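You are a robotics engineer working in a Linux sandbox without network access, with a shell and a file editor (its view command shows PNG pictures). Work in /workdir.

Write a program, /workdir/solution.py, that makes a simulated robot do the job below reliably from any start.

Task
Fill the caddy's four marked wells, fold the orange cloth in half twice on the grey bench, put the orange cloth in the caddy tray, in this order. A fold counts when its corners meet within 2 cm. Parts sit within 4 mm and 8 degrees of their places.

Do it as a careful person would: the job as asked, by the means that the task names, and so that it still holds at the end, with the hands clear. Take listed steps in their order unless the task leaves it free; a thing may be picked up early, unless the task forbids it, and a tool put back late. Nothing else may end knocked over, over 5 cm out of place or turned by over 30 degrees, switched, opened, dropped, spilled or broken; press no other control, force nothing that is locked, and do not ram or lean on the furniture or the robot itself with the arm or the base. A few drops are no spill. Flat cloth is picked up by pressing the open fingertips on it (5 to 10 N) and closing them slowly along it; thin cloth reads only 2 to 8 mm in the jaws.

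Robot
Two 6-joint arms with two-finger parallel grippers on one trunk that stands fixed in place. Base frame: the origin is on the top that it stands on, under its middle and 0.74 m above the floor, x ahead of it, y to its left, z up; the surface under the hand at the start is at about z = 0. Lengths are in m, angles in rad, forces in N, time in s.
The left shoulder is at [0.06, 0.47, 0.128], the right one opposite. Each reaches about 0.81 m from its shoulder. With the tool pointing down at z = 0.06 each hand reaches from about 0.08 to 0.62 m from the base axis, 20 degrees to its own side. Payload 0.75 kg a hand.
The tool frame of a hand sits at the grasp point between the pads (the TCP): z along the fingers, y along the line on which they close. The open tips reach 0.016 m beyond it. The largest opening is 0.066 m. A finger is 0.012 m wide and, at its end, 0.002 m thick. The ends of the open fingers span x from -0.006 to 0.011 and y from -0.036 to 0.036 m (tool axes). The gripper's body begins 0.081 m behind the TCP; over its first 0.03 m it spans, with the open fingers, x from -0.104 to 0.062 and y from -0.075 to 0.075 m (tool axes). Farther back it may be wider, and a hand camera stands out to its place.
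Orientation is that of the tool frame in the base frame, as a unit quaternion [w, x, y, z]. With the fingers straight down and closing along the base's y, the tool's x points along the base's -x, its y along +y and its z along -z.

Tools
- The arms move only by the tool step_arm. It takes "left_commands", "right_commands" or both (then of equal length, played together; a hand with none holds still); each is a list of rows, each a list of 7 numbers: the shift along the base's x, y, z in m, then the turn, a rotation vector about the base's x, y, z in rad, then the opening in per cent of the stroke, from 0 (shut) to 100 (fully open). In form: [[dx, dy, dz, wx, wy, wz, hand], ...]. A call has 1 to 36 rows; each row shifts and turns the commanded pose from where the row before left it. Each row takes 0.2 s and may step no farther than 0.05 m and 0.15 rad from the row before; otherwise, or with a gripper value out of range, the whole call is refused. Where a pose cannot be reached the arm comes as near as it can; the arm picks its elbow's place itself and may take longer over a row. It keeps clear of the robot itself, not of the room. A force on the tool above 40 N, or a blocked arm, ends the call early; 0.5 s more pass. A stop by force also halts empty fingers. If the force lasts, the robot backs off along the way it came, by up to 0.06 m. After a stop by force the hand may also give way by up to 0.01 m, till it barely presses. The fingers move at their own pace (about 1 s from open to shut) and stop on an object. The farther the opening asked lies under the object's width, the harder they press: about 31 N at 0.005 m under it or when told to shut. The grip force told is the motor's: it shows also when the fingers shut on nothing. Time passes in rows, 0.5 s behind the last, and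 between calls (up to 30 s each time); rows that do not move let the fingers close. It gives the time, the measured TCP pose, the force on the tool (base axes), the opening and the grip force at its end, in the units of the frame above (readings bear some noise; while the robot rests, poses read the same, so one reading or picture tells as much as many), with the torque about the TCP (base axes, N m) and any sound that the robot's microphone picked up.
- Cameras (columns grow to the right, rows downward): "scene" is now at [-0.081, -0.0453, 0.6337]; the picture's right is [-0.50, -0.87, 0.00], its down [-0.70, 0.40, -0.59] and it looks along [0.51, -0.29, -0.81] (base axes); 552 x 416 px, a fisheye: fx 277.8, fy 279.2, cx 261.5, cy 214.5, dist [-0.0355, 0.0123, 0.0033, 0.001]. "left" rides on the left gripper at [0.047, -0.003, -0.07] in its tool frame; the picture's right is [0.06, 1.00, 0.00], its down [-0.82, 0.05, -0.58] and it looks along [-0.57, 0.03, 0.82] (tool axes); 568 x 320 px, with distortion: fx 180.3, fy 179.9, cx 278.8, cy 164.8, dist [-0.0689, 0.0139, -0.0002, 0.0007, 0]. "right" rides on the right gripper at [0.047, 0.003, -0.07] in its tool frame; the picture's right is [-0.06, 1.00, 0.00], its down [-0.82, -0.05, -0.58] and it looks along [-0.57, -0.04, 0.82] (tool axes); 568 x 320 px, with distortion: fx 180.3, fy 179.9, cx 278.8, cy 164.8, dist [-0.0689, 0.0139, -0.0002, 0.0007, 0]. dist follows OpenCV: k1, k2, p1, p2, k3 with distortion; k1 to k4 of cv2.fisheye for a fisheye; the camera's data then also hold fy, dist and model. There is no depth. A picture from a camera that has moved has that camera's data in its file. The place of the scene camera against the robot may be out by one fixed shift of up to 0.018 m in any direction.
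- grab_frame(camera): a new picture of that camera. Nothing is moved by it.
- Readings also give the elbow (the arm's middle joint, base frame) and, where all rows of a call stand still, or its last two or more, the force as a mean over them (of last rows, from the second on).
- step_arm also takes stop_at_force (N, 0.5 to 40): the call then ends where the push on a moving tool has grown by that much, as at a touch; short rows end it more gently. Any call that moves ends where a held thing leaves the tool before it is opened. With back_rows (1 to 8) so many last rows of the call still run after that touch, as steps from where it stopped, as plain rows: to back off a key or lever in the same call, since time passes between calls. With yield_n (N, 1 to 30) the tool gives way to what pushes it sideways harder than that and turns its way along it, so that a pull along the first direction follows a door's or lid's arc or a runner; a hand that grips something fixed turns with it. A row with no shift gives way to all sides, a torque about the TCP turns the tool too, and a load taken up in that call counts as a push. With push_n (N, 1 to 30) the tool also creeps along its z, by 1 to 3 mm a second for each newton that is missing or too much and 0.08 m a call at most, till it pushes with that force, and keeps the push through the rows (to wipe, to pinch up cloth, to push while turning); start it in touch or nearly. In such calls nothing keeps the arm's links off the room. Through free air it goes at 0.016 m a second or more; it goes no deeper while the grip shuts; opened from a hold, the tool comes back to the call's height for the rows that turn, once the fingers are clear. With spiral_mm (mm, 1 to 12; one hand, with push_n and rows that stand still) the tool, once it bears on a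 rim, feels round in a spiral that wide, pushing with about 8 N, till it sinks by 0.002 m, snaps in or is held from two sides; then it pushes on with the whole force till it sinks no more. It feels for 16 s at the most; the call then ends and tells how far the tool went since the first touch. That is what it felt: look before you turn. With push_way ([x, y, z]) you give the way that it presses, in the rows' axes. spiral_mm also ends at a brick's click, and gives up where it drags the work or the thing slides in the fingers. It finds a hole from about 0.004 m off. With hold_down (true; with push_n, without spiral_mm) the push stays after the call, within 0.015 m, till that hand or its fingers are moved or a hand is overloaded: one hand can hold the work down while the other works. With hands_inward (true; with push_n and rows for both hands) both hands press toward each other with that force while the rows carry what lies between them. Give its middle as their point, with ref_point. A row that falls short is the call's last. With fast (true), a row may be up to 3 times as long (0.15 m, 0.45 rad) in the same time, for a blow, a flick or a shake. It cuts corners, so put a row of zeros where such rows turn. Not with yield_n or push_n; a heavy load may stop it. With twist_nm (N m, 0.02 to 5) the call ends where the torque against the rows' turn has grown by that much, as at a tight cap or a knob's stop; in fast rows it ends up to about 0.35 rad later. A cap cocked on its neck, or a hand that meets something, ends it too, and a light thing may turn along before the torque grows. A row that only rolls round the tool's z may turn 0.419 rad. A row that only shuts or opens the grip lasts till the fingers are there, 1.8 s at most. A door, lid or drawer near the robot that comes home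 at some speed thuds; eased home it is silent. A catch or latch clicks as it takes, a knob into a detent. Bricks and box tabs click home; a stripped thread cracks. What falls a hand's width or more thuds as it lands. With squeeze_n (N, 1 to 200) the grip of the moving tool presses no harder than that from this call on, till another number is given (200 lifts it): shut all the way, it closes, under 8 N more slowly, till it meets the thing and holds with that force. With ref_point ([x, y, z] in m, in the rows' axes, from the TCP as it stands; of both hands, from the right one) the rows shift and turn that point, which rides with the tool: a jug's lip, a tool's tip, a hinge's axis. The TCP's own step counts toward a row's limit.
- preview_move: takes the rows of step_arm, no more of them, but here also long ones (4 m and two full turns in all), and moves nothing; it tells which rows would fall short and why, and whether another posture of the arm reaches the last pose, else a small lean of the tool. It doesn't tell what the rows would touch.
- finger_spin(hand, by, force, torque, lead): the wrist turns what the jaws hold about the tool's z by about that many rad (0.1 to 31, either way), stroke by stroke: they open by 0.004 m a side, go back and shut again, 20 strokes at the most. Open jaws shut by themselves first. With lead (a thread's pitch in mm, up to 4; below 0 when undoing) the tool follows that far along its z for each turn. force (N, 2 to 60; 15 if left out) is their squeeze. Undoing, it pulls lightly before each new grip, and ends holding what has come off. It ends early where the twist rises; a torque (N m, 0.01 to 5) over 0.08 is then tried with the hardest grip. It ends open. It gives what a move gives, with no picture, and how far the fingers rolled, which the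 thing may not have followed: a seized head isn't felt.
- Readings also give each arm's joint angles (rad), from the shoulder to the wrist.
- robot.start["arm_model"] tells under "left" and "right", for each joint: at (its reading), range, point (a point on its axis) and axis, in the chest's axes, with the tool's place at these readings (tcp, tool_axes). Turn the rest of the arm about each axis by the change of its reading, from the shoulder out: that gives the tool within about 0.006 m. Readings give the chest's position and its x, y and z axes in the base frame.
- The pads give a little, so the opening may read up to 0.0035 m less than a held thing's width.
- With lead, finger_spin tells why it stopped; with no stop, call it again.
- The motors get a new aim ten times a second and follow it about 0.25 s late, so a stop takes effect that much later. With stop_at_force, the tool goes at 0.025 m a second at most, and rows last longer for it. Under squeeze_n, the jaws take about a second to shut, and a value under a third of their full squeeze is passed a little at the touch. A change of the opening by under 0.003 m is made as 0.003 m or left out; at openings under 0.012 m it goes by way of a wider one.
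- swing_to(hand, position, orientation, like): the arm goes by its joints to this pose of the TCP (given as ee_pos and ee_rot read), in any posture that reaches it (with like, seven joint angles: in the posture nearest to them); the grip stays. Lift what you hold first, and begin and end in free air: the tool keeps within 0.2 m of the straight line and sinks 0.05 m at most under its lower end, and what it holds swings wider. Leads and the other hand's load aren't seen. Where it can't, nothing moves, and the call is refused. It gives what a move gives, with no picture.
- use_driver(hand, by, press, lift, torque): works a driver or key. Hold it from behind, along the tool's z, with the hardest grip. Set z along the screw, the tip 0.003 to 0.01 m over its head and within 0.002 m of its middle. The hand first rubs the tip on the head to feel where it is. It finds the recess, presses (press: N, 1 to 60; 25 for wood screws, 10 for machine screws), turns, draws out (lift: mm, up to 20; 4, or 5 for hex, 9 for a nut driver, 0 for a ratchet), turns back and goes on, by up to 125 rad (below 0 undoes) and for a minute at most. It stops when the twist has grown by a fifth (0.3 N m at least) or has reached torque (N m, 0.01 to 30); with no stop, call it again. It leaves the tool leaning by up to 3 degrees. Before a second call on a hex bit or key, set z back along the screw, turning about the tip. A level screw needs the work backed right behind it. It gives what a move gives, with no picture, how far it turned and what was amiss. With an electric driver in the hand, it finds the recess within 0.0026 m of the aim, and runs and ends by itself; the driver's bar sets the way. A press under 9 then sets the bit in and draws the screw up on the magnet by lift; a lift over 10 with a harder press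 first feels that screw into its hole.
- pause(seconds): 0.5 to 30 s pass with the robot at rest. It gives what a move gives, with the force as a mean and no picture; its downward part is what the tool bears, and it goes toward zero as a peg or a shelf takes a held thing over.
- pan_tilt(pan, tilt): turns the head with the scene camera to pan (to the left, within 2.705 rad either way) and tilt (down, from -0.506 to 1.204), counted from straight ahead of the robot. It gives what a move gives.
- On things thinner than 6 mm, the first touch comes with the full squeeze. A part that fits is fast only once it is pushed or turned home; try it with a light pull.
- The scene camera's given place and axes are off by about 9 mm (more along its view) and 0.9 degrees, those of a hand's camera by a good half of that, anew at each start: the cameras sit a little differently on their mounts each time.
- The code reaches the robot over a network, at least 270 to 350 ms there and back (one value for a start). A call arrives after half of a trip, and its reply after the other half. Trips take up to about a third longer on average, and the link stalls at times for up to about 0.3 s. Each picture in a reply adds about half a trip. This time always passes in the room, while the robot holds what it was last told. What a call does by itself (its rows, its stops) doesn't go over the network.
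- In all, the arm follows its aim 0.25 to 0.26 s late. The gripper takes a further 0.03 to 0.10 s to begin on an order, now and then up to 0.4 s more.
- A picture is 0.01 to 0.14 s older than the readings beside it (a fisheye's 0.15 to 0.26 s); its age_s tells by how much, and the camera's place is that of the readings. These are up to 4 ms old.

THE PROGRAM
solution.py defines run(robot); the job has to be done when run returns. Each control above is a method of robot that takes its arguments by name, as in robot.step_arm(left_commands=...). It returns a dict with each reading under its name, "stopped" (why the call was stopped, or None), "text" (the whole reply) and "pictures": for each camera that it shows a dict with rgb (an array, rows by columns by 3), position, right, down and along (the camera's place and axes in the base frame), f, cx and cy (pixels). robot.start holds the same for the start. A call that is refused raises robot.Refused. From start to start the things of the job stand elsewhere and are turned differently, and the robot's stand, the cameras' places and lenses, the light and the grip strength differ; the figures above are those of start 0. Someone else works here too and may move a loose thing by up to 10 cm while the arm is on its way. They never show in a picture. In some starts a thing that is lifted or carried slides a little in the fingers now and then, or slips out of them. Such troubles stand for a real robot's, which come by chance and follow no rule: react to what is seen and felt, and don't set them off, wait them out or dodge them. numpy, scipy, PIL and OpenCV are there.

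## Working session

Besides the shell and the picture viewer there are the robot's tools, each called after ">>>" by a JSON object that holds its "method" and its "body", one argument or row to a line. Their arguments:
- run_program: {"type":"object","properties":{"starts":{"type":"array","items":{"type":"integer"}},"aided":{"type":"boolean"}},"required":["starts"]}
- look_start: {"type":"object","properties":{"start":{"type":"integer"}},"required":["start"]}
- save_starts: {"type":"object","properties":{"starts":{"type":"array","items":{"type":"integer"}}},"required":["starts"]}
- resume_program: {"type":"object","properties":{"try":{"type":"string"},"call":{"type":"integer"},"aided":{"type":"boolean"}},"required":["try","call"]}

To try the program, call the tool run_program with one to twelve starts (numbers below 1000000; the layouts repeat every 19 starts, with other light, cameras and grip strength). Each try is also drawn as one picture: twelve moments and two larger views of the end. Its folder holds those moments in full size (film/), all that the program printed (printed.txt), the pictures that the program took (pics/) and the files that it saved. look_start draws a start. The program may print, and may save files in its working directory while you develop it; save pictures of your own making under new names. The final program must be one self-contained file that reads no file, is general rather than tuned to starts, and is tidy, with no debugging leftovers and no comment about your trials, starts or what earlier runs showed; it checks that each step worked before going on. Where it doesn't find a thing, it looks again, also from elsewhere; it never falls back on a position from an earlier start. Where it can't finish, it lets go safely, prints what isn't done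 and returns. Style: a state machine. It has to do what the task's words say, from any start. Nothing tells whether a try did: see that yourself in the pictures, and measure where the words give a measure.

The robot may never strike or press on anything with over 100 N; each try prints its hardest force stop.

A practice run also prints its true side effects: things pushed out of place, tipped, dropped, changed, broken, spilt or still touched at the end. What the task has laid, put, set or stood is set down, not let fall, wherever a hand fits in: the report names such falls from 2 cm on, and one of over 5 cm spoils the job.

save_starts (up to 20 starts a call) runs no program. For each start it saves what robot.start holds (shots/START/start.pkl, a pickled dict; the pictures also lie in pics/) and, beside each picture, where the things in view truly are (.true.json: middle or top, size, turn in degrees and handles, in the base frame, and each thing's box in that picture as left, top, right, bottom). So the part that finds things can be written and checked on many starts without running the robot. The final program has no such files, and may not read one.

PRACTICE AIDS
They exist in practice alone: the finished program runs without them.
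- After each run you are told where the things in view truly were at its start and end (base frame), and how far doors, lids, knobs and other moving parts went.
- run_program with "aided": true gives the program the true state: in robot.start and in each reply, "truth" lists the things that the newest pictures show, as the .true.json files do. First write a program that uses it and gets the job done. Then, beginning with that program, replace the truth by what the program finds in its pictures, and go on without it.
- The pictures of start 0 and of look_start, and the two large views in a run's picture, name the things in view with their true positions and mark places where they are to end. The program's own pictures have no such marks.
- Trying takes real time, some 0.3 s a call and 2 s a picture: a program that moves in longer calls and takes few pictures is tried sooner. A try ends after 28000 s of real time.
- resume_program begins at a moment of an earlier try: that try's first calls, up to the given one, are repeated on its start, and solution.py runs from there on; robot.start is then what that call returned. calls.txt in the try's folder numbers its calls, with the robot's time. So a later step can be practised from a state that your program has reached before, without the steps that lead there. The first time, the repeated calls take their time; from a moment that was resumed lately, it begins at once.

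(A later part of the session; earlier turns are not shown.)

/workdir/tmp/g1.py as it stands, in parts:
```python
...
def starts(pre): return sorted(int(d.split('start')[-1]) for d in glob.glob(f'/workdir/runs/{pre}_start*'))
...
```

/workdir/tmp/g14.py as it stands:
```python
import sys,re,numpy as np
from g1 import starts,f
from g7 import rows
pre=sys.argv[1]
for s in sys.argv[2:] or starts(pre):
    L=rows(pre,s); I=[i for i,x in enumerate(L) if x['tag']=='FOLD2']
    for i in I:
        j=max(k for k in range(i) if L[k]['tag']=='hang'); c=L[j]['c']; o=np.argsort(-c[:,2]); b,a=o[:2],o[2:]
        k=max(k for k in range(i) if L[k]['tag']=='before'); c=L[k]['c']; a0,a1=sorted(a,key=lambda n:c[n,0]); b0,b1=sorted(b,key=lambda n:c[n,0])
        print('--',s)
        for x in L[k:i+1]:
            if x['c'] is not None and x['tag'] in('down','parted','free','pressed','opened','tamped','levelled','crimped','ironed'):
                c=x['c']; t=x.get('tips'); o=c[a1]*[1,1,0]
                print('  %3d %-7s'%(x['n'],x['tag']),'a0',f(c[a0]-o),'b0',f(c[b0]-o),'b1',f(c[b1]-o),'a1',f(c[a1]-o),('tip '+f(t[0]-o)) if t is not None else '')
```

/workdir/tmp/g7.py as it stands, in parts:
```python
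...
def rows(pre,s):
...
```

```bash
cd /workdir/tmp; python g14.py 084 | grep -v -E 'parted|levelled' | cut -c1-200
```

```text
-- 40
  281 down    a0 (-35   0  25) b0 (-19   3  39) b1 ( -2 -24   3) a1 (  0   0   3) tip (-36 -20  16)
  283 free    a0 (-40   4  23) b0 ( -5   4   3) b1 ( -1 -25   4) a1 (  0   0   3) 
  287 pressed a0 (-41   4  17) b0 ( -5   3   3) b1 ( -1 -23   5) a1 (  0   0   3) tip (-61 -23   4)
  288 opened  a0 (-18   6  14) b0 ( -5   3   3) b1 (  1 -23   5) a1 (  0   0   2) tip (-39 -24   6)
  289 tamped  a0 (-20   5  16) b0 ( -5   2   2) b1 (  1 -25   3) a1 (  0   0   1) tip (-38 -23   2)
  294 crimped a0 ( -7   3  35) b0 (  0   6   3) b1 ( 11 -18   2) a1 (  0   0   0) tip (-22 -17   1)
  296 ironed  a0 (-15   8  28) b0 ( -4   7   2) b1 (  5 -19   5) a1 (  0   0   2) 
-- 41
  280 down    a0 (-104 -32  28) b0 (-33 -14  23) b1 (-13 -14   3) a1 (  0   0   1) tip (-30 -32  16)
  282 free    a0 (-106 -45  23) b0 (-21 -17  29) b1 ( -9 -14   3) a1 (  0   0   1) 
  286 pressed a0 (-108 -43  20) b0 (-24 -22  25) b1 ( -7 -10   4) a1 (  0   0   1) tip (-67 -40   8)
  287 opened  a0 (-107 -45  20) b0 (-14 -19  12) b1 ( -6  -9   4) a1 (  0   0   1) tip (-47 -36  10)
  288 tamped  a0 (-108 -46  20) b0 (-14 -17   5) b1 ( -9   3   3) a1 (  0   0   1) tip (-47 -36   8)
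  293 crimped a0 (-89 -40  18) b0 (-13 -17   4) b1 (-10   3   3) a1 (  0   0   1) tip (-35 -33   8)
  295 ironed  a0 (-107 -44  19) b0 (-18 -15   7) b1 (-13   4   2) a1 (  0   0   1) 
-- 45
  317 down    a0 (-22  -5  25) b0 (-12 -15  33) b1 (-26 -34   2) a1 (  0   0   6) tip (-22 -21  16)
  319 free    a0 (-14  -5  24) b0 ( 16   5  11) b1 (-26 -35   2) a1 (  0   0   4) 
  324 pressed a0 (-17  -2  18) b0 ( 17   7   8) b1 (-26 -35   2) a1 (  0   0   1) tip (-47 -23   7)
  325 opened  a0 (  5  -7   9) b0 ( 17   6   1) b1 (-25 -36   2) a1 (  0   0   1) tip (-26 -20   9)
  326 tamped  a0 (  6  -7   2) b0 ( 24   2   1) b1 (-24 -36   2) a1 (  0   0   0) tip (-24 -20   6)
  331 crimped a0 (  6  -6   2) b0 ( 23   8   1) b1 ( -9 -35   2) a1 (  0   0   0) tip (-13 -16   6)
  333 ironed  a0 ( -7   6   6) b0 ( 17   9   1) b1 (-20 -34   2) a1 (  0   0   2) 
-- 47
  403 down    a0 (-23   7  17) b0 (-11  -1  22) b1 (  1  20  12) a1 (  0   0   1) tip (-16  -8  15)
  405 free    a0 (-15  19  21) b0 (  6  14  20) b1 (  1  22   5) a1 (  0   0   1) 
  410 pressed a0 (-16  18  21) b0 (  4  14  21) b1 (  0  22   5) a1 (  0   0   1) tip (-40 -13   6)
  411 opened  a0 (  1  26   5) b0 ( 10  19  16) b1 (  0  22   2) a1 (  0   0   1) tip (-20  -6   8)
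  412 tamped  a0 (  1  26   2) b0 ( 18  20   7) b1 (  0  22   1) a1 (  0   0   0) tip (-19  -6   5)
  417 crimped a0 (  1  24   4) b0 ( 14  18   6) b1 ( -4  16   1) a1 (  0   0   0) tip (-10  -5   5)
  419 ironed  a0 ( -4  30   9) b0 ( 11  22  11) b1 ( -6  20   2) a1 (  0   0   1) 
-- 48
  385 down    a0 (-42   9   7) b0 (-51 -34  13) b1 ( -4  -6   4) a1 (  0   0   2) tip (-37  -4  15)
  387 free    a0 (-50  18  21) b0 (-55 -32  18) b1 ( -5  -7   3) a1 (  0   0   1) 
  391 pressed a0 (-42  17  18) b0 (-55 -33  17) b1 ( -4  -6   3) a1 (  0   0   1) tip (-71   3   9)
  392 opened  a0 (-30  11   7) b0 (-52 -34  17) b1 ( -4  -7   3) a1 (  0   0   1) tip (-50   2  12)
  393 tamped  a0 (-30  10   3) b0 (-51 -34  21) b1 ( -4  -6   7) a1 (  0   0   3) tip (-50   3   9)
  398 crimped a0 (-47  13   3) b0 (-54 -32  25) b1 ( -8   2   3) a1 (  0   0   2) tip (-54   5   9)
  400 ironed  a0 (-38  16   4) b0 (-53 -31  22) b1 ( -7  -2   4) a1 (  0   0   3) 
-- 49
  451 down    a0 (-35  -6  11) b0 (-29   4  28) b1 (-17 -19   2) a1 (  0   0   6) tip (-20 -30  18)
  453 free    a0 (-37  -9  30) b0 ( -5   9  24) b1 (-17 -20   2) a1 (  0   0   4) 
  458 pressed a0 (-38 -10  29) b0 ( -4   7  24) b1 (-16 -21   2) a1 (  0   0   4) tip (-52 -37   8)
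  459 opened  a0 (-12  -4  25) b0 (  6  10  18) b1 (-16 -21   2) a1 (  0   0   2) tip (-31 -34  11)
  460 tamped  a0 (-12  -2  19) b0 (  8  11  15) b1 (-16 -20   1) a1 (  0   0   1) tip (-31 -32   9)
  465 crimped a0 (-19  -2  17) b0 ( -2  10  18) b1 (-18 -19   1) a1 (  0   0   1) tip (-32 -31   9)
  467 ironed  a0 (-18   0  25) b0 (  1  12  14) b1 (-18 -21   3) a1 (  0   0   2) 
-- 51
  329 down    a0 (-25 -16  17) b0 (-16 -10  24) b1 (  1   1  13) a1 (  0   0   5) tip (-10 -35  14)
  331 free    a0 (  2  -7  19) b0 (  8  -7  22) b1 (  1   3   8) a1 (  0   0   4) 
  335 pressed a0 ( -1  -7  20) b0 (  7  -7  22) b1 (  0   3   8) a1 (  0   0   4) tip (-37 -46   7)
  336 opened  a0 ( 10  -3  12) b0 ( 18  -3  11) b1 (  1   3   8) a1 (  0   0   3) tip (-16 -41   8)
  337 tamped  a0 ( 11  -2  11) b0 ( 20  -3   7) b1 (  1   3   6) a1 (  0   0   2) tip (-16 -40   8)
  342 crimped a0 (  0  -3  12) b0 ( 13  -5  14) b1 (  0   4   6) a1 (  0   0   2) tip (-17 -40   7)
  344 ironed  a0 (  4  -3  16) b0 ( 14  -4  17) b1 (  2   2   9) a1 (  0   0   3) 
-- 52
  320 down    a0 (-32 -12  16) b0 (-13 -20  30) b1 (  4 -28   3) a1 (  0   0   6) tip (-19 -36  15)
  322 free    a0 (-24 -11  19) b0 (  0 -11   4) b1 (  8 -29   2) a1 (  0   0   6) 
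  326 pressed a0 (-40 -18  21) b0 (-32 -20  32) b1 (  7 -30   2) a1 (  0   0   6) tip (-50 -35  10)
  327 opened  a0 (  1 -19  14) b0 ( -1 -13   8) b1 (  7 -29   2) a1 (  0   0   6) tip (-29 -29  12)
  328 tamped  a0 (  2 -21   3) b0 (  0 -13   2) b1 (  7 -29   2) a1 (  0   0   1) tip (-29 -30  10)
  333 crimped a0 (  0 -18   4) b0 ( -2 -14   3) b1 ( 11 -26   2) a1 (  0   0   5) tip (-20 -28  10)
  335 ironed  a0 ( -2 -16  12) b0 ( -3 -11   4) b1 ( 11 -28   2) a1 (  0   0   5) 
-- 54
  378 down    a0 (-18 -26  14) b0 ( -5 -10  38) b1 (  0 -40  21) a1 (  0   0   1) tip (-10 -35  16)
  380 free    a0 (-15 -32  24) b0 ( 15  -1  18) b1 ( 11 -37   8) a1 (  0   0   1) 
  384 pressed a0 (-15 -33  24) b0 ( 14  -2  19) b1 ( 12 -37   8) a1 (  0   0   1) tip (-35 -42  11)
  385 opened  a0 (  6 -21   8) b0 ( 13   3   9) b1 ( 12 -35   4) a1 (  0   0   1) tip (-15 -37  12)
  386 tamped  a0 (  6 -19   4) b0 ( 11   5   4) b1 ( 11 -34   2) a1 (  0   0   1) tip (-14 -36  11)
  391 crimped a0 (  1 -21   4) b0 (  9   5   7) b1 (  9 -34   3) a1 (  0   0   1) tip (-11 -35  11)
  393 ironed  a0 (  1 -18  11) b0 (  9   7   6) b1 ( 13 -32   8) a1 (  0   0   1) 
-- 55
  307 down    a0 (-21 -25  13) b0 (-13   1  25) b1 ( -5   0   9) a1 (  0   0   2) tip (-16 -29  17)
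  309 free    a0 (-12 -14  15) b0 (  3   4   6) b1 ( -3   0   3) a1 (  0   0   1) 
  315 pressed a0 (-11 -14  16) b0 (  3   4   6) b1 ( -3   1   3) a1 (  0   0   1) tip (-50 -21  11)
  316 opened  a0 ( -4 -11  17) b0 (  3   4   6) b1 ( -3   1   2) a1 (  0   0   1) tip (-29 -21  14)
  317 tamped  a0 ( -3  -7  13) b0 (  2   4   3) b1 ( -4   1   2) a1 (  0   0   1) tip (-29 -21  12)
  322 crimped a0 (-18  -7  12) b0 ( -5   4   8) b1 ( -3   0   4) a1 (  0   0   2) tip (-33 -20  12)
  324 ironed  a0 (-20  -5  18) b0 ( -1   5   7) b1 ( -3   0   3) a1 (  0   0   1) 
-- 56
  447 down    a0 (-21  -8  35) b0 (-30  -8  24) b1 ( -9 -26   3) a1 (  0   0   1) tip (-36 -17  16)
  449 free    a0 (-15   4   6) b0 ( -8  -2  19) b1 ( -9 -25   3) a1 (  0   0   1) 
  453 pressed a0 (-15   6  12) b0 ( -9  -1  20) b1 (-10 -25   3) a1 (  0   0   1) tip (-62  -9   6)
  454 opened  a0 (-12   9   1) b0 ( -5  -2  18) b1 ( -8 -25   3) a1 (  0   0   1) tip (-40 -11   8)
  455 tamped  a0 (-13  11   3) b0 (  2  -2  13) b1 ( -9 -25   2) a1 (  0   0   0) tip (-40 -10   4)
  460 crimped a0 ( -9  11   4) b0 (  2  -1  14) b1 ( -4 -25   2) a1 (  0   0   0) tip (-26 -10   4)
  462 ironed  a0 (-10  13   1) b0 (  0  -1  17) b1 ( -4 -25   3) a1 (  0   0   1) 
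```

```bash
cd /workdir/tmp; python g7.py 084 | grep -E '^--|down|free|ironed' | cut -c1-200; cat g7.py
```

```text
-- 40 sense 1 PINCH 214 [24, 26] ['0.5', '0.8'] yaw 5
  229 down   up-lo ( 37  -3   5) ( 15   7  14) lo moved (-18   6   0) (  3   3   0) tip-lo ( 38 -35  12)( 20  22  18)
  231 free   up-lo ( 29  -1  -1) (  7   7   2) lo moved (-20   6   0) (  3   3   0) 
  238 ironed up-lo ( 25  -4   1) (  1   9   9) lo moved (-20   9  -1) (  6   3   0) 
-- 41 sense 1 PINCH 228 [21, 22] ['0.86', '0.75'] yaw -5
  226 down   up-lo ( 18 -17  14) (  3  31  34) lo moved (  6  -1   0) (-13  -1   0) tip-lo ( 24 -32  14)( 30  18   9)
  228 free   up-lo (  5 -17   1) (  9   3   9) lo moved (  5   0   0) (-13  -1   0) 
  235 ironed up-lo ( 12 -17   2) (  8   3   5) lo moved (  5  -1  -1) (-13  -5  -1) 
-- 45 sense 1 PINCH 194 [24, 27] ['0.59', '0.54'] yaw -3
  265 down   up-lo ( 23 -13   5) ( 22  -6  19) lo moved (-13   5   0) ( -3   7   0) tip-lo ( 26 -38  11)( 26  25  17)
  267 free   up-lo ( 25 -24  -4) ( 14 -11   6) lo moved (-14   2   0) ( -7   4   0) 
  275 ironed up-lo ( 27 -33  -3) ( 15 -10   7) lo moved (-13   3  -1) ( -9   0   0) 
-- 47 sense 1 PINCH 218 [25, 23] ['0.72', '0.77'] yaw -8
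  352 down   up-lo ( -7   1  28) ( 30  10  16) lo moved (  4  -5   0) (-16  -7  -1) tip-lo (  9  -9  14)( 33  37  15)
  354 free   up-lo (-11   3  14) ( 20   7   3) lo moved (  1  -4   0) (-20  -7  -2) 
  361 ironed up-lo (-21   1  11) ( 17  -2  -1) lo moved (  0  -7   0) (-22 -12  -2) 
-- 48 sense 1 PINCH 222 [23, 18] ['0.79', '0.68'] yaw -2
  331 down   up-lo ( 12  -1  -5) ( 49  25  -2) lo moved ( 15  -6  -5) (-21 -14   3) tip-lo ( 24 -16  -2)( 40  28  34)
  333 free   up-lo ( -1  -5   2) ( 54  22  -5) lo moved ( 12  -5 -21) (-27 -15  -2) 
  340 ironed up-lo (  2  -5   2) ( 56  25  -5) lo moved ( 11  -2 -21) (-29 -20  -2) 
-- 49 sense 1 PINCH 223 [23, 26] ['0.57', '0.7'] yaw 5
  401 down   up-lo ( 20 -21   4) (  0  -6  16) lo moved (-13   3  -1) (  0   1   0) tip-lo ( 27 -34   9)( 12   9  18)
  403 free   up-lo ( 15 -22  -5) (-11  -5   0) lo moved (-12   5  -1) (  0  -1   0) 
  410 ironed up-lo ( 18 -14  -3) (-11  -6   1) lo moved (-13   4  -3) (  3  -1   0) 
-- 50 sense 1 PINCH 220 [18, 30] ['0.92', '0.91'] yaw 2
  282 down   up-lo ( 33  17  13) (  9  23  25) lo moved (  0   0   0) ( -3  -1   0) tip-lo ( 25 -16  16)( 19  31   6)
  284 free   up-lo ( 11  18  19) (-21  20   2) lo moved ( -5   0   0) ( -3  -1   0) 
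  291 ironed up-lo (  1  19   9) (-25  19   1) lo moved ( -7   4   0) ( -1  -2   0) 
-- 51 sense 1 PINCH 216 [23, 25] ['0.93', '0.67'] yaw 0
  278 down   up-lo ( 28  -4  14) ( 30   9  30) lo moved (  0  -1   2) ( -6  -1  -1) tip-lo ( 25 -26  10)( 28  28  18)
  280 free   up-lo ( 12  -2  13) (  7   3  16) lo moved ( -1   0   3) ( -6  -1   0) 
  287 ironed up-lo ( -2   1   8) (  0   2   7) lo moved ( -3  -1   0) ( -9  -5  -1) 
-- 52 sense 1 PINCH 215 [23, 26] ['0.7', '0.84'] yaw 14
  268 down   up-lo ( 41 -16  10) ( 17  16  29) lo moved (-72  21   0) ( 25   3   0) tip-lo ( 42 -31  10)( 21  25  20)
  270 free   up-lo ( 32  -8  -3) (  7  13   8) lo moved (-72  22   1) ( 25   3   0) 
  277 ironed up-lo ( 24  -5  -3) (  6  13   6) lo moved (-69  23   1) ( 28   3   0) 
-- 54 sense 1 PINCH 215 [23, 23] ['0.82', '0.89'] yaw 13
  317 down   up-lo ( 56 -15  18) (  9   8  33) lo moved (-56  27   0) ( 35   9   0) tip-lo ( 30 -35  14)( 10  19  20)
  319 free   up-lo ( 62 -11   7) ( 22   4  10) lo moved (-57  26   0) ( 34   6   0) 
  326 ironed up-lo ( 61 -13   5) (-30   5   3) lo moved (-54  27   0) ( 34   8   0) 
-- 55 sense 1 PINCH 208 [23, 29] ['0.92', '0.16'] yaw 2
  254 down   up-lo (  9 -21  15) ( 11  -1  23) lo moved (-14   4   0) (  3   2   0) tip-lo ( 26 -27  13)( 22  26  15)
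  256 free   up-lo ( -1  -7   9) ( -7  -2  12) lo moved (-13   6   0) (  3   0   0) 
  264 ironed up-lo ( -2  -5   6) ( -6   1   6) lo moved (-13   4  -1) ( -3  -7   0) 
-- 56 sense 1 PINCH 214 [20, 27] ['0.89', '0.95'] yaw 1
  395 down   up-lo ( 28  -3  16) ( 24 -12  -9) lo moved (-12   3   0) (-21 -19 -14) tip-lo ( 27 -27  14)( 29  28  -3)
  397 free   up-lo ( 15  -8   6) ( 14 -11  -8) lo moved (-19   4   0) (-29 -22 -19) 
  404 ironed up-lo ( 23  -8   2) ( 16  -8  -4) lo moved (-19   4   0) (-34 -26 -29) 
# fold-1 story with fingertips
import sys,re,numpy as np
from g1 import starts,f
def rows(pre,s):
    out=[]
    for l in open(f'/workdir/runs/{pre}_start{s}/log.txt'):
        n=int(l.split()[0][1:]) if re.match(r'#\d+ ',l) else None
        if n is None: continue
        if re.match(r'#\d+ T ',l):
            c=np.array([[int(v) for v in g.split()] for g in re.findall(r'\[([-\d ]+)\]',l.split('meet')[0])],float); out.append(dict(tag=l.split()[2],c=c,n=n,l=l))
        elif re.match(r'#\d+   tips',l):
            t=np.array([[float(v) for v in g.split(',')] for g in re.findall(r'array\(\[(.*?)\]\)',l)[:2]])*1000
            out[-1]['tips']=t; out[-1]['extra']=l.split(')] ')[-1].strip() if ')] ' in l else ''
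        elif re.match(r'#\d+ (PINCH|LOWER|AIM|MISS|SETBACK|VARIANT|== STATE|HOLD)',l): out.append(dict(tag=l.split()[1] if '==' not in l else 'S:'+l.split()[3],c=None,n=n,l=l))
    return out
if __name__=='__main__':
  pre=sys.argv[1]
  for s in sys.argv[2:] or starts(pre):
    L=rows(pre,s)
    for i in [i for i,x in enumerate(L) if x['tag']=='FOLD1']:
        j=max(k for k in range(i) if L[k]['tag']=='hang'); c=L[j]['c']; o=np.argsort(-c[:,2]); up=sorted(o[:2],key=lambda k:-c[k,1]); c=L[i]['c']; lo=sorted(o[2:],key=lambda k:-c[k,1])
        left=(c[lo[0]]-c[lo[1]])*[1,1,0]; left/=np.linalg.norm(left); sg=-np.sign(c[lo,0].mean()-365); along=np.cross(left,[0,0,1])*sg; R=np.array([along,left,[0,0,1]])
        p=max(k for k in range(j) if L[k]['tag']=='PINCH'); ins=re.findall(r'float64\((.*?)\)',L[p]['l'])
        print('--',s,'sense',int(sg),'PINCH',L[p]['l'].split()[2],[round(1000*float(x)) for x in ins[:2]],ins[2:],'yaw',round(np.degrees(np.arctan2(-left[0],left[1]))))
        k=max(k for k in range(i) if L[k]['tag']=='short'); c0=L[k]['c']
        for x in L[k:i+2]:
            if x['c'] is not None and x['tag'] in('short','high','down','opened','free','ironed','low','FOLD1','FOLD1p'):
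                c=x['c']; t=x.get('tips')
                print('  %3d %-6s'%(x['n'],x['tag']),'up-lo',f(R@(c[up[0]]-c[lo[0]])),f(R@(c[up[1]]-c[lo[1]])),'lo moved',f(R@(c[lo[0]]-c0[lo[0]])),f(R@(c[lo[1]]-c0[lo[1]])), ('tip-lo '+f(R@(t[0]-c[lo[0]]))+f(R@(t[1]-c[lo[1]]))) if t is not None and x['tag']!='opened' else '')
            elif x['tag'] in('AIM','MISS'): print('      ',re.sub(r'array|\s+',' ',x['l'].split(' ',1)[1]))
            elif x['tag']=='LOWER': print('       LOWER',x['l'].split()[2],re.findall(r'float64\((\d\.\d+)\)',x['l']),[re.sub(r'\s+','',g) for g in re.findall(r'\(\d, array\((\[.*?\])',x['l'])])
```

```bash
cd /workdir/tmp; python g7.py 084 40 52 54 47 48 45 50 49 56 | grep -v -E 'FOLD1|opened' | awk '!(/AIM/ && $0==prev){print} /AIM/{prev=$0}' | cut -c1-170
```

```text
-- 40 sense 1 PINCH 214 [24, 26] ['0.5', '0.8'] yaw 5
  218 short  up-lo (140 -33  98) (149 -19  84) lo moved (  0   0   0) (  0   0   0) tip-lo (145 -55  95)(154  -1  90)
       AIM [303. 92. 0.] 180 
       LOWER 1 [] ['[-9,-4,4]', '[9,8,1]']
       AIM [288. 105. 0.] 176 
  221 high   up-lo ( 81 -19  65) ( 71  -6  63) lo moved (  0   0   0) (  0   1   0) tip-lo ( 86 -41  65)( 76  11  65)
       LOWER 1 [] ['[-7,-3,4]', '[7,4,1]']
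       AIM [289. 107. 0.] 177 
  224 high   up-lo ( 47 -10  31) ( 37   2  32) lo moved ( -4   1   0) (  1   1   0) tip-lo ( 52 -35  33)( 43  19  34)
       LOWER 1 [] ['[-5,1,4]', '[3,2,1]']
       AIM [288. 106. 0.] 179 
  229 down   up-lo ( 37  -3   5) ( 15   7  14) lo moved (-18   6   0) (  3   3   0) tip-lo ( 38 -35  12)( 20  22  18)
  231 free   up-lo ( 29  -1  -1) (  7   7   2) lo moved (-20   6   0) (  3   3   0) 
  238 ironed up-lo ( 25  -4   1) (  1   9   9) lo moved (-20   9  -1) (  6   3   0) 
-- 52 sense 1 PINCH 215 [23, 26] ['0.7', '0.84'] yaw 14
  257 short  up-lo (122 -77  91) (154 -75 101) lo moved (  0   0   0) (  0   0   0) tip-lo (117 -96  91)(158 -60 110)
       AIM [303. 165. 0.] 180 
       LOWER 1 [] ['[10,7,5]', '[-20,-11,1]']
       AIM [293. 209. 0.] 180 
  260 high   up-lo (100 -34  64) ( 86 -11  60) lo moved (-33  13   0) ( 17  -2   0) tip-lo ( 96 -53  64)( 90   3  65)
       LOWER 1 [] ['[4,3,5]', '[12,-10,1]']
       AIM [271. 213. 0.] -177 
  263 high   up-lo ( 59 -18  33) ( 32   7  37) lo moved (-50  19   0) ( 23   0   0) tip-lo ( 56 -37  33)( 35  20  34)
       LOWER 1 [] ['[0,0,5]', '[3,2,1]']
       AIM [271. 212. 0.] -171 
  268 down   up-lo ( 41 -16  10) ( 17  16  29) lo moved (-72  21   0) ( 25   3   0) tip-lo ( 42 -31  10)( 21  25  20)
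  270 free   up-lo ( 32  -8  -3) (  7  13   8) lo moved (-72  22   1) ( 25   3   0) 
  277 ironed up-lo ( 24  -5  -3) (  6  13   6) lo moved (-69  23   1) ( 28   3   0) 
-- 54 sense 1 PINCH 215 [23, 23] ['0.82', '0.89'] yaw 13
  306 short  up-lo (121 -72  82) (137 -73  81) lo moved (  0   0   0) (  0   0   0) tip-lo (104 -95  95)(139 -53  92)
       AIM [302. 130. 0.] 180 
       LOWER 0 [] ['[2,9,1]', '[-25,-7,1]']
       AIM [316. 173. 0.] 180 
  309 high   up-lo (120 -35  56) ( 89 -27  71) lo moved (-31  13   0) ( 20   1   0) tip-lo (102 -58  69)( 91  -7  74)
       LOWER 1 [] ['[-2,2,1]', '[16,-5,1]']
       AIM [291. 182. 0.] -178 
  312 high   up-lo ( 83 -17  28) ( 25  -6  46) lo moved (-48  22   0) ( 29   8   0) tip-lo ( 63 -39  38)( 26  11  39)
       LOWER 1 [] ['[-1,1,1]', '[8,8,1]']
       AIM [288. 182. 0.] -171 
  317 down   up-lo ( 56 -15  18) (  9   8  33) lo moved (-56  27   0) ( 35   9   0) tip-lo ( 30 -35  14)( 10  19  20)
  319 free   up-lo ( 62 -11   7) ( 22   4  10) lo moved (-57  26   0) ( 34   6   0) 
  326 ironed up-lo ( 61 -13   5) (-30   5   3) lo moved (-54  27   0) ( 34   8   0) 
-- 47 sense 1 PINCH 218 [25, 23] ['0.72', '0.77'] yaw -8
  341 short  up-lo (121  22 119) (133  31  89) lo moved (  0   0   0) (  0   0   0) tip-lo (122  14  97)(131  54  84)
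       AIM [302. 124. 0.] 180 
       LOWER 0 [] ['[12,-22,1]', '[0,-7,6]']
       AIM [304. 121. 0.] 180 
  344 high   up-lo ( 68  10  88) ( 76  21  69) lo moved (  0  -1   0) (  0   0   0) tip-lo ( 72   2  66)( 76  42  60)
       LOWER 0 [] ['[12,-20,1]', '[1,-4,6]']
       AIM [303. 119. 0.] 180 
  347 high   up-lo ( 28   5  57) ( 44  14  38) lo moved (  1  -2   0) ( -3  -2   0) tip-lo ( 37  -3  36)( 45  37  32)
       LOWER 0 [] ['[12,-15,1]', '[1,-6,6]']
       AIM [302. 116. 0.] 179 
  352 down   up-lo ( -7   1  28) ( 30  10  16) lo moved (  4  -5   0) (-16  -7  -1) tip-lo (  9  -9  14)( 33  37  15)
  354 free   up-lo (-11   3  14) ( 20   7   3) lo moved (  1  -4   0) (-20  -7  -2) 
  361 ironed up-lo (-21   1  11) ( 17  -2  -1) lo moved (  0  -7   0) (-22 -12  -2) 
-- 48 sense 1 PINCH 222 [23, 18] ['0.79', '0.68'] yaw -2
  320 short  up-lo ( 93  58  76) ( 52  67  61) lo moved (  0   0   0) (  0   0   0) tip-lo ( 96  35  77)( 61  63 101)
       AIM [302. 157. 0.] 180 
       LOWER 1 [] ['[14,-6,22]', '[17,10,9]']
       AIM [344. 108. 0.] -174 
  323 high   up-lo ( 48  11  42) ( 80  31  24) lo moved ( 18   0   1) (-24 -12   2) tip-lo ( 54  -9  42)( 88  34  61)
       LOWER 1 [] ['[12,-2,23]', '[1,-3,11]']
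       AIM [350. 106. 0.] -180 
  326 high   up-lo ( 31   6  14) ( 62  26 -13) lo moved ( 19  -7   1) (-25 -12   6) tip-lo ( 35 -12  13)( 45  21   7)
       LOWER 1 [] ['[4,-6,23]', '[-9,-4,15]']
       AIM [359. 105. 0.] -180 
  331 down   up-lo ( 12  -1  -5) ( 49  25  -2) lo moved ( 15  -6  -5) (-21 -14   3) tip-lo ( 24 -16  -2)( 40  28  34)
  333 free   up-lo ( -1  -5   2) ( 54  22  -5) lo moved ( 12  -5 -21) (-27 -15  -2) 
  340 ironed up-lo (  2  -5   2) ( 56  25  -5) lo moved ( 11  -2 -21) (-29 -20  -2) 
-- 45 sense 1 PINCH 194 [24, 27] ['0.59', '0.54'] yaw -3
  254 short  up-lo (119 -26  99) (138  -1 107) lo moved (  0   0   0) (  0   0   0) tip-lo (133 -41  94)(142  27 107)
       AIM [299. 140. 0.] 180 
       LOWER 1 [] ['[-3,5,6]', '[-4,6,1]']
       AIM [304. 149. 0.] 176 
  257 high   up-lo ( 73 -23  62) ( 80  -4  66) lo moved ( -5   1   0) (  1   1   0) tip-lo ( 87 -39  62)( 84  24  60)
       LOWER 1 [] ['[-2,4,6]', '[-2,2,1]']
       AIM [300. 153. 0.] 177 
  260 high   up-lo ( 43 -16  29) ( 41   0  35) lo moved ( -9   2   0) (  2   2   0) tip-lo ( 56 -35  32)( 44  29  30)
       LOWER 1 [] ['[1,7,6]', '[-2,-1,1]']
       AIM [297. 154. 0.] 179 
  265 down   up-lo ( 23 -13   5) ( 22  -6  19) lo moved (-13   5   0) ( -3   7   0) tip-lo ( 26 -38  11)( 26  25  17)
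  267 free   up-lo ( 25 -24  -4) ( 14 -11   6) lo moved (-14   2   0) ( -7   4   0) 
  275 ironed up-lo ( 27 -33  -3) ( 15 -10   7) lo moved (-13   3  -1) ( -9   0   0) 
-- 50 sense 1 PINCH 220 [18, 30] ['0.92', '0.91'] yaw 2
  272 short  up-lo (161  -4  97) (150   6  98) lo moved (  0   0   0) (  0   0   0) tip-lo (152 -17  99)(151  24  92)
       AIM [301. 166. 0.] 180 
       LOWER 1 [] ['[-10,-28,1]', '[19,-13,12]']
       AIM [283. 179. 0.] 175 
  275 high   up-lo (100   7  67) ( 65  22  62) lo moved (  0   0   0) (  0   0   0) tip-lo ( 91  -9  68)( 67  37  47)
       LOWER 1 [] ['[-7,-21,1]', '[11,-5,12]']
       AIM [286. 171. 0.] 177 
  278 high   up-lo ( 62  11  34) ( 37  25  39) lo moved (  0   0   0) ( -1  -1   0) tip-lo ( 54  -9  36)( 41  37  21)
       LOWER 1 [] ['[-3,-7,1]', '[7,-1,12]']
       AIM [285. 162. 0.] 178 
  282 down   up-lo ( 33  17  13) (  9  23  25) lo moved (  0   0   0) ( -3  -1   0) tip-lo ( 25 -16  16)( 19  31   6)
  284 free   up-lo ( 11  18  19) (-21  20   2) lo moved ( -5   0   0) ( -3  -1   0) 
  291 ironed up-lo (  1  19   9) (-25  19   1) lo moved ( -7   4   0) ( -1  -2   0) 
-- 49 sense 1 PINCH 223 [23, 26] ['0.57', '0.7'] yaw 5
  390 short  up-lo (125 -37  90) (124 -36  82) lo moved (  0   0   0) (  0   0   0) tip-lo (131 -56  90)(129 -17  89)
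       AIM [303. 121. 0.] 180 
       LOWER 0 [] ['[11,3,8]', '[33,21,1]']
       AIM [287. 136. 0.] 176 
  393 high   up-lo ( 63 -24  59) ( 44 -16  72) lo moved ( -1   0  -1) (  0   0   0) tip-lo ( 68 -43  60)( 51   1  72)
       LOWER 0 [] ['[4,-1,7]', '[19,23,1]']
       AIM [297. 137. 0.] 178 
  396 high   up-lo ( 39 -19  30) ( 22 -13  31) lo moved ( -4   1  -1) (  0   0   0) tip-lo ( 44 -36  31)( 31   3  31)
       LOWER 0 [] ['[3,-3,7]', '[12,24,1]']
       AIM [299. 137. 0.] 180 
  401 down   up-lo ( 20 -21   4) (  0  -6  16) lo moved (-13   3  -1) (  0   1   0) tip-lo ( 27 -34   9)( 12   9  18)
  403 free   up-lo ( 15 -22  -5) (-11  -5   0) lo moved (-12   5  -1) (  0  -1   0) 
  410 ironed up-lo ( 18 -14  -3) (-11  -6   1) lo moved (-13   4  -3) (  3  -1   0) 
-- 56 sense 1 PINCH 214 [20, 27] ['0.89', '0.95'] yaw 1
  384 short  up-lo (139 -14 105) (110 -41  67) lo moved (  0   0   0) (  0   0   0) tip-lo (140 -32  99)(121  -7  61)
       AIM [301. 13. 0.] 180 
       LOWER 0 [] ['[-5,5,1]', '[18,19,35]']
       AIM [301. 18. 0.] 179 
  387 high   up-lo ( 84  -6  73) ( 50 -33  37) lo moved (  0   0   0) (  1   1   0) tip-lo ( 85 -25  67)( 63   0  34)
       LOWER 1 [] ['[-2,5,1]', '[12,17,35]']
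       AIM [303. 20. 0.] -179 
  390 high   up-lo ( 52  -3  41) ( 30 -23   2) lo moved ( -5   2   0) ( -6  -5   0) tip-lo ( 54 -23  37)( 41  13   2)
       LOWER 0 [] ['[0,7,1]', '[5,15,35]']
       AIM [300. 18. 0.] -177 
  395 down   up-lo ( 28  -3  16) ( 24 -12  -9) lo moved (-12   3   0) (-21 -19 -14) tip-lo ( 27 -27  14)( 29  28  -3)
  397 free   up-lo ( 15  -8   6) ( 14 -11  -8) lo moved (-19   4   0) (-29 -22 -19) 
  404 ironed up-lo ( 23  -8   2) ( 16  -8  -4) lo moved (-19   4   0) (-34 -26 -29) 
```

```bash
cd /workdir/tmp; cat > g20.py <<'EOF'
# fold-1 predictors
import sys,re,numpy as np
from g1 import starts,f
from g7 import rows
out=[]
for pre in sys.argv[1:]:
  for s in starts(pre):
    L=rows(pre,s)
    for i in [i for i,x in enumerate(L) if x['tag']=='FOLD1']:
        j=max(k for k in range(i) if L[k]['tag']=='hang'); h=L[j]['c']; o=np.argsort(-h[:,2]); up=sorted(o[:2],key=lambda k:-h[k,1]); c=L[i]['c']; lo=sorted(o[2:],key=lambda k:-c[k,1])
        left=(c[lo[0]]-c[lo[1]])*[1,1,0]; left/=np.linalg.norm(left); along=-np.cross(left,[0,0,1]); R=np.array([along,left,[0,0,1]])
        k=max(k for k in range(i) if L[k]['tag']=='short'); c0=L[k]['c']; t=L[k].get('tips')
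        e=[R@(c[up[n]]-c[lo[n]]) for n in (0,1)]
        lat=(c0[lo,1].mean()-t[:,1].mean()); d=c0[lo[0]]-c0[lo[1]]
        hl=h[lo,1].mean()-h[up,1].mean()
        out.append((pre,s,hl,h[lo[0],0]-h[lo[1],0],h[lo,0].mean()-h[up,0].mean(),np.linalg.norm(h[lo[0]]-h[lo[1]]),h[lo[0],2],h[lo[1],2],lat,d[0],np.linalg.norm(d),t[:,0].mean()-c0[lo,0].mean(),c0[lo[0],2],c0[lo[1],2],e[0][0],e[1][0],e[0][1],e[1][1],max(np.linalg.norm(x) for x in e)))
print('          hang: lat  dx   x  width zl zr | short: lat dx width dist zl zr | errs')
for r in sorted(out,key=lambda r:r[8]): print('%s %3s  %4d %4d %4d %4d %3d %3d | %4d %4d %4d %4d %3d %3d | %4d %4d  %4d %4d = %d'%r)
EOF
python g20.py 080 081 082 083 084
```

```text
Traceback (most recent call last):
  File "/workdir/tmp/g20.py", line 14, in <module>
    lat=(c0[lo,1].mean()-t[:,1].mean()); d=c0[lo[0]]-c0[lo[1]]
                         ~^^^^^
TypeError: 'NoneType' object is not subscriptable
```

```bash
cd /workdir/tmp; sed -i "s/t=L\[k\].get('tips')/t=L[k].get('tips',c0[up])/" g20.py; python g20.py 079 080 081 082 083 084
```

```text
          hang: lat  dx   x  width zl zr | short: lat dx width dist zl zr | errs
084  48   -29   -4  -22  232  89  89 |  -46  -33  260   80  22   9 |   -2  -56    -4   24 = 61
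080  15   -16   -4    3  268  68  78 |  -40   27  265  -55  10  10 |   47   -5    11    6 = 49
083   1   -37  -16  -20  257  60  66 |  -27  -13  256  146  23   2 |    4    0    -7   13 = 15
083   8   -21  -27    8  270  46  61 |  -24  -30  271  137  13   6 |  -15  -11     1    8 = 18
080   8    -7   -8   -2  266  53  45 |  -24  -10  269   67  13   5 |   12  -65   -13    9 = 66
080   0   -11  -17   20  267  50  58 |  -20  -15  270   68   1   5 |   -7  -61    -3   10 = 61
080   4   -46  -26   -9  243  56  90 |  -19   11  274  -71   1   5 |    3   -2    -1    3 = 5
081   5   -11   -6   27  267  64 102 |  -17  -48  271  105   6   1 |  -33  -22     0   24 = 36
084  47     2  -29   28  255  76  47 |  -17   13  260  129   1   6 |   21  -17     1   -1 = 24
080  14   -22   36  -12  265  48  82 |  -17   34  270  -69   5   8 |    3   -2   -10    8 = 12
083   5   -20   33   14  251  52  54 |  -14   -8  274  143   1   1 |   -1   -2    -8   11 = 15
082   6    -9   -9   17  268  51  62 |  -12   -8  271  144  12   6 |    2  -20   -10   -5 = 21
082   4   -11    7   15  252  42  79 |  -12  -61  237  124   7   1 |  -11   18     2  -34 = 39
084  51     0  -15   -5  273  52  45 |  -11   -5  273  148   4   3 |    2    0     0    1 = 8
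081   3     1    1  -11  230  46  83 |   -8  -62  256  128   1  11 |  -24   19     4    2 = 28
084  50     0  -22  -11  251  62  38 |   -7   -2  265  151   1  12 |    0   25    18   18 = 31
082  17    16   34    5  259  46  53 |   -7  -27  263  135   6   1 |   -4  -12   -12   -8 = 15
083   4    -6  -18    5  265  44  38 |   -6    2  271  156   9   1 |  -17   -9    -4    1 = 18
082   7     9   -4   18  266  46  41 |   -6  -13  274  154   3   1 |  -10   -9    -4    3 = 12
082  10    21   -1   29  252  46  45 |   -6  -29  255  143   7   1 |  -20    2    -9  -13 = 23
081  11   -13   29   -5  274  50  56 |   -4    2  273  152   3   1 |  -13  -14    -1    5 = 19
083   6     4    2    0  269  49  43 |   -2    2  269  156   7   5 |   -2   -7     0   -1 = 12
082   1    -4   -4    6  274  48  54 |   -2   -4  274  154   2   6 |  -11   -3     5   12 = 18
083  15    11  -23   -2  252  25  37 |   -1  -19  259  159   1  10 |  -15   -8     0   -4 = 18
080   9    11   31   10  258  63  35 |   -1  -18  271  -79  12   1 |   11   11   -10   -5 = 19
084  41   -12   35   18  270  49  41 |   -1    4  275  156   2   6 |  -12   -7   -17    2 = 21
080   7     6  -26    1  270  47  41 |    0   -6  275   80   8   8 |  -31  -13    -1   10 = 31
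082   2    -6  -37   -1  251  60  44 |    1   -4  273  133   4   5 |    3  -56   -21    3 = 57
081   8   -13   -1   16  250  51  71 |    2  -17  254  140   1   1 |  -37  -23     8   13 = 38
080   2     7    3    4  268  53  52 |    3   -9  268   76   2  14 |  -30   -2     5   11 = 30
084  55     9   75   52  245  61  51 |    4   -2  267  132   3   1 |    2    5    -4    1 = 8
081  18     9   -5   18  260  40  47 |    4   -7  273  149   4   1 |  -48  -11     1    8 = 48
082  13    17  -17  -11  265  52  42 |    4   -3  272  151   1   3 |   -3    3    -8    2 = 11
081   1     4  -40   -4  255  56  73 |    4   -2  270  138   1  11 |  -37   18    22   27 = 43
081  12    22   19   40  255  65  36 |    4    0  275  147   6   1 |  -33   32    13   24 = 40
082   3    18  -15   12  274  47  33 |    5   -8  276  159   1   3 |    0    3    -5   11 = 11
080   3    11    3    8  272  48  47 |    6   -7  274   84   1   1 |   -5   14    -1   12 = 19
083  12    36  -12    2  267  54  27 |    6    3  272  154   1   2 |   -8   10     5    6 = 13
080   6    15   26   23  267  57  57 |   10   -8  272   71   6   1 |   -8  -26   -12    9 = 28
082  14    32   -5   14  262  46  34 |   10    7  272  155   4   1 |  -11   -3   -18    0 = 21
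083  11    11   29   26  266  59  65 |   11  -19  253  132   6   1 |    9   32   -20   -9 = 34
083  18    -4    0    8  257  56  57 |   11    2  270  137   1   1 |  -12    2     8   23 = 24
084  40    17   17   33  254  55  42 |   14    3  273  151   4   1 |  -24    0    -4    8 = 25
081  15    16  -22    2  259  44  44 |   14  -10  261  147   3  16 |  -51    0    10   15 = 53
084  45    32   24   27  266  63  35 |   14   20  274  136   6   1 |  -26  -14   -32  -10 = 42
083   0    35  -17   13  262  62  44 |   15   12  272  138   7   1 |    4  -17   -10   -1 = 18
084  56    18   30   14  258  58  56 |   17  -19  248  130   1  35 |  -22  -15    -8   -8 = 24
082   9    18  -36  -18  247  82  39 |   18   20  274  133   1   4 |  -45   -4     6   14 = 45
080  13     3    9    4  265  51  62 |   21   -7  272  -71   5   9 |   -7  -13     0    2 = 14
081   0    30  -13   18  264  65  39 |   24   20  271  140   6   1 |  -33  -13    -1    8 = 33
081  10    47   13   14  262  78  44 |   25   16  264  126   6   1 |  -35  -19   -15    1 = 39
084  49    27    6   23  257  57  61 |   26   -5  258  132   8   1 |  -17   10   -14   -6 = 23
083   2    34   -8    9  266  72  42 |   29   22  272  137   5   1 |   -2   18     1   13 = 22
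080  10    10  -36   -2  267  58  58 |   34  -27  270  -71   6  13 |    1   22   -26   -1 = 27
082  16    47    6   36  245  56  35 |   39   24  274  158   6   1 |  -10   -3    -6    2 = 12
084  52    59   35   42  252  78  22 |   41   30  272  152   5   1 |  -24   -6    -5   12 = 25
084  54    49  -36  -18  266  90  45 |   44   27  270  135   1   1 |  -60   29   -13    4 = 62
083  16    37   -1   41  202  63  48 |   65   18  238  125   6   1 |    0   54     7    0 = 54
```

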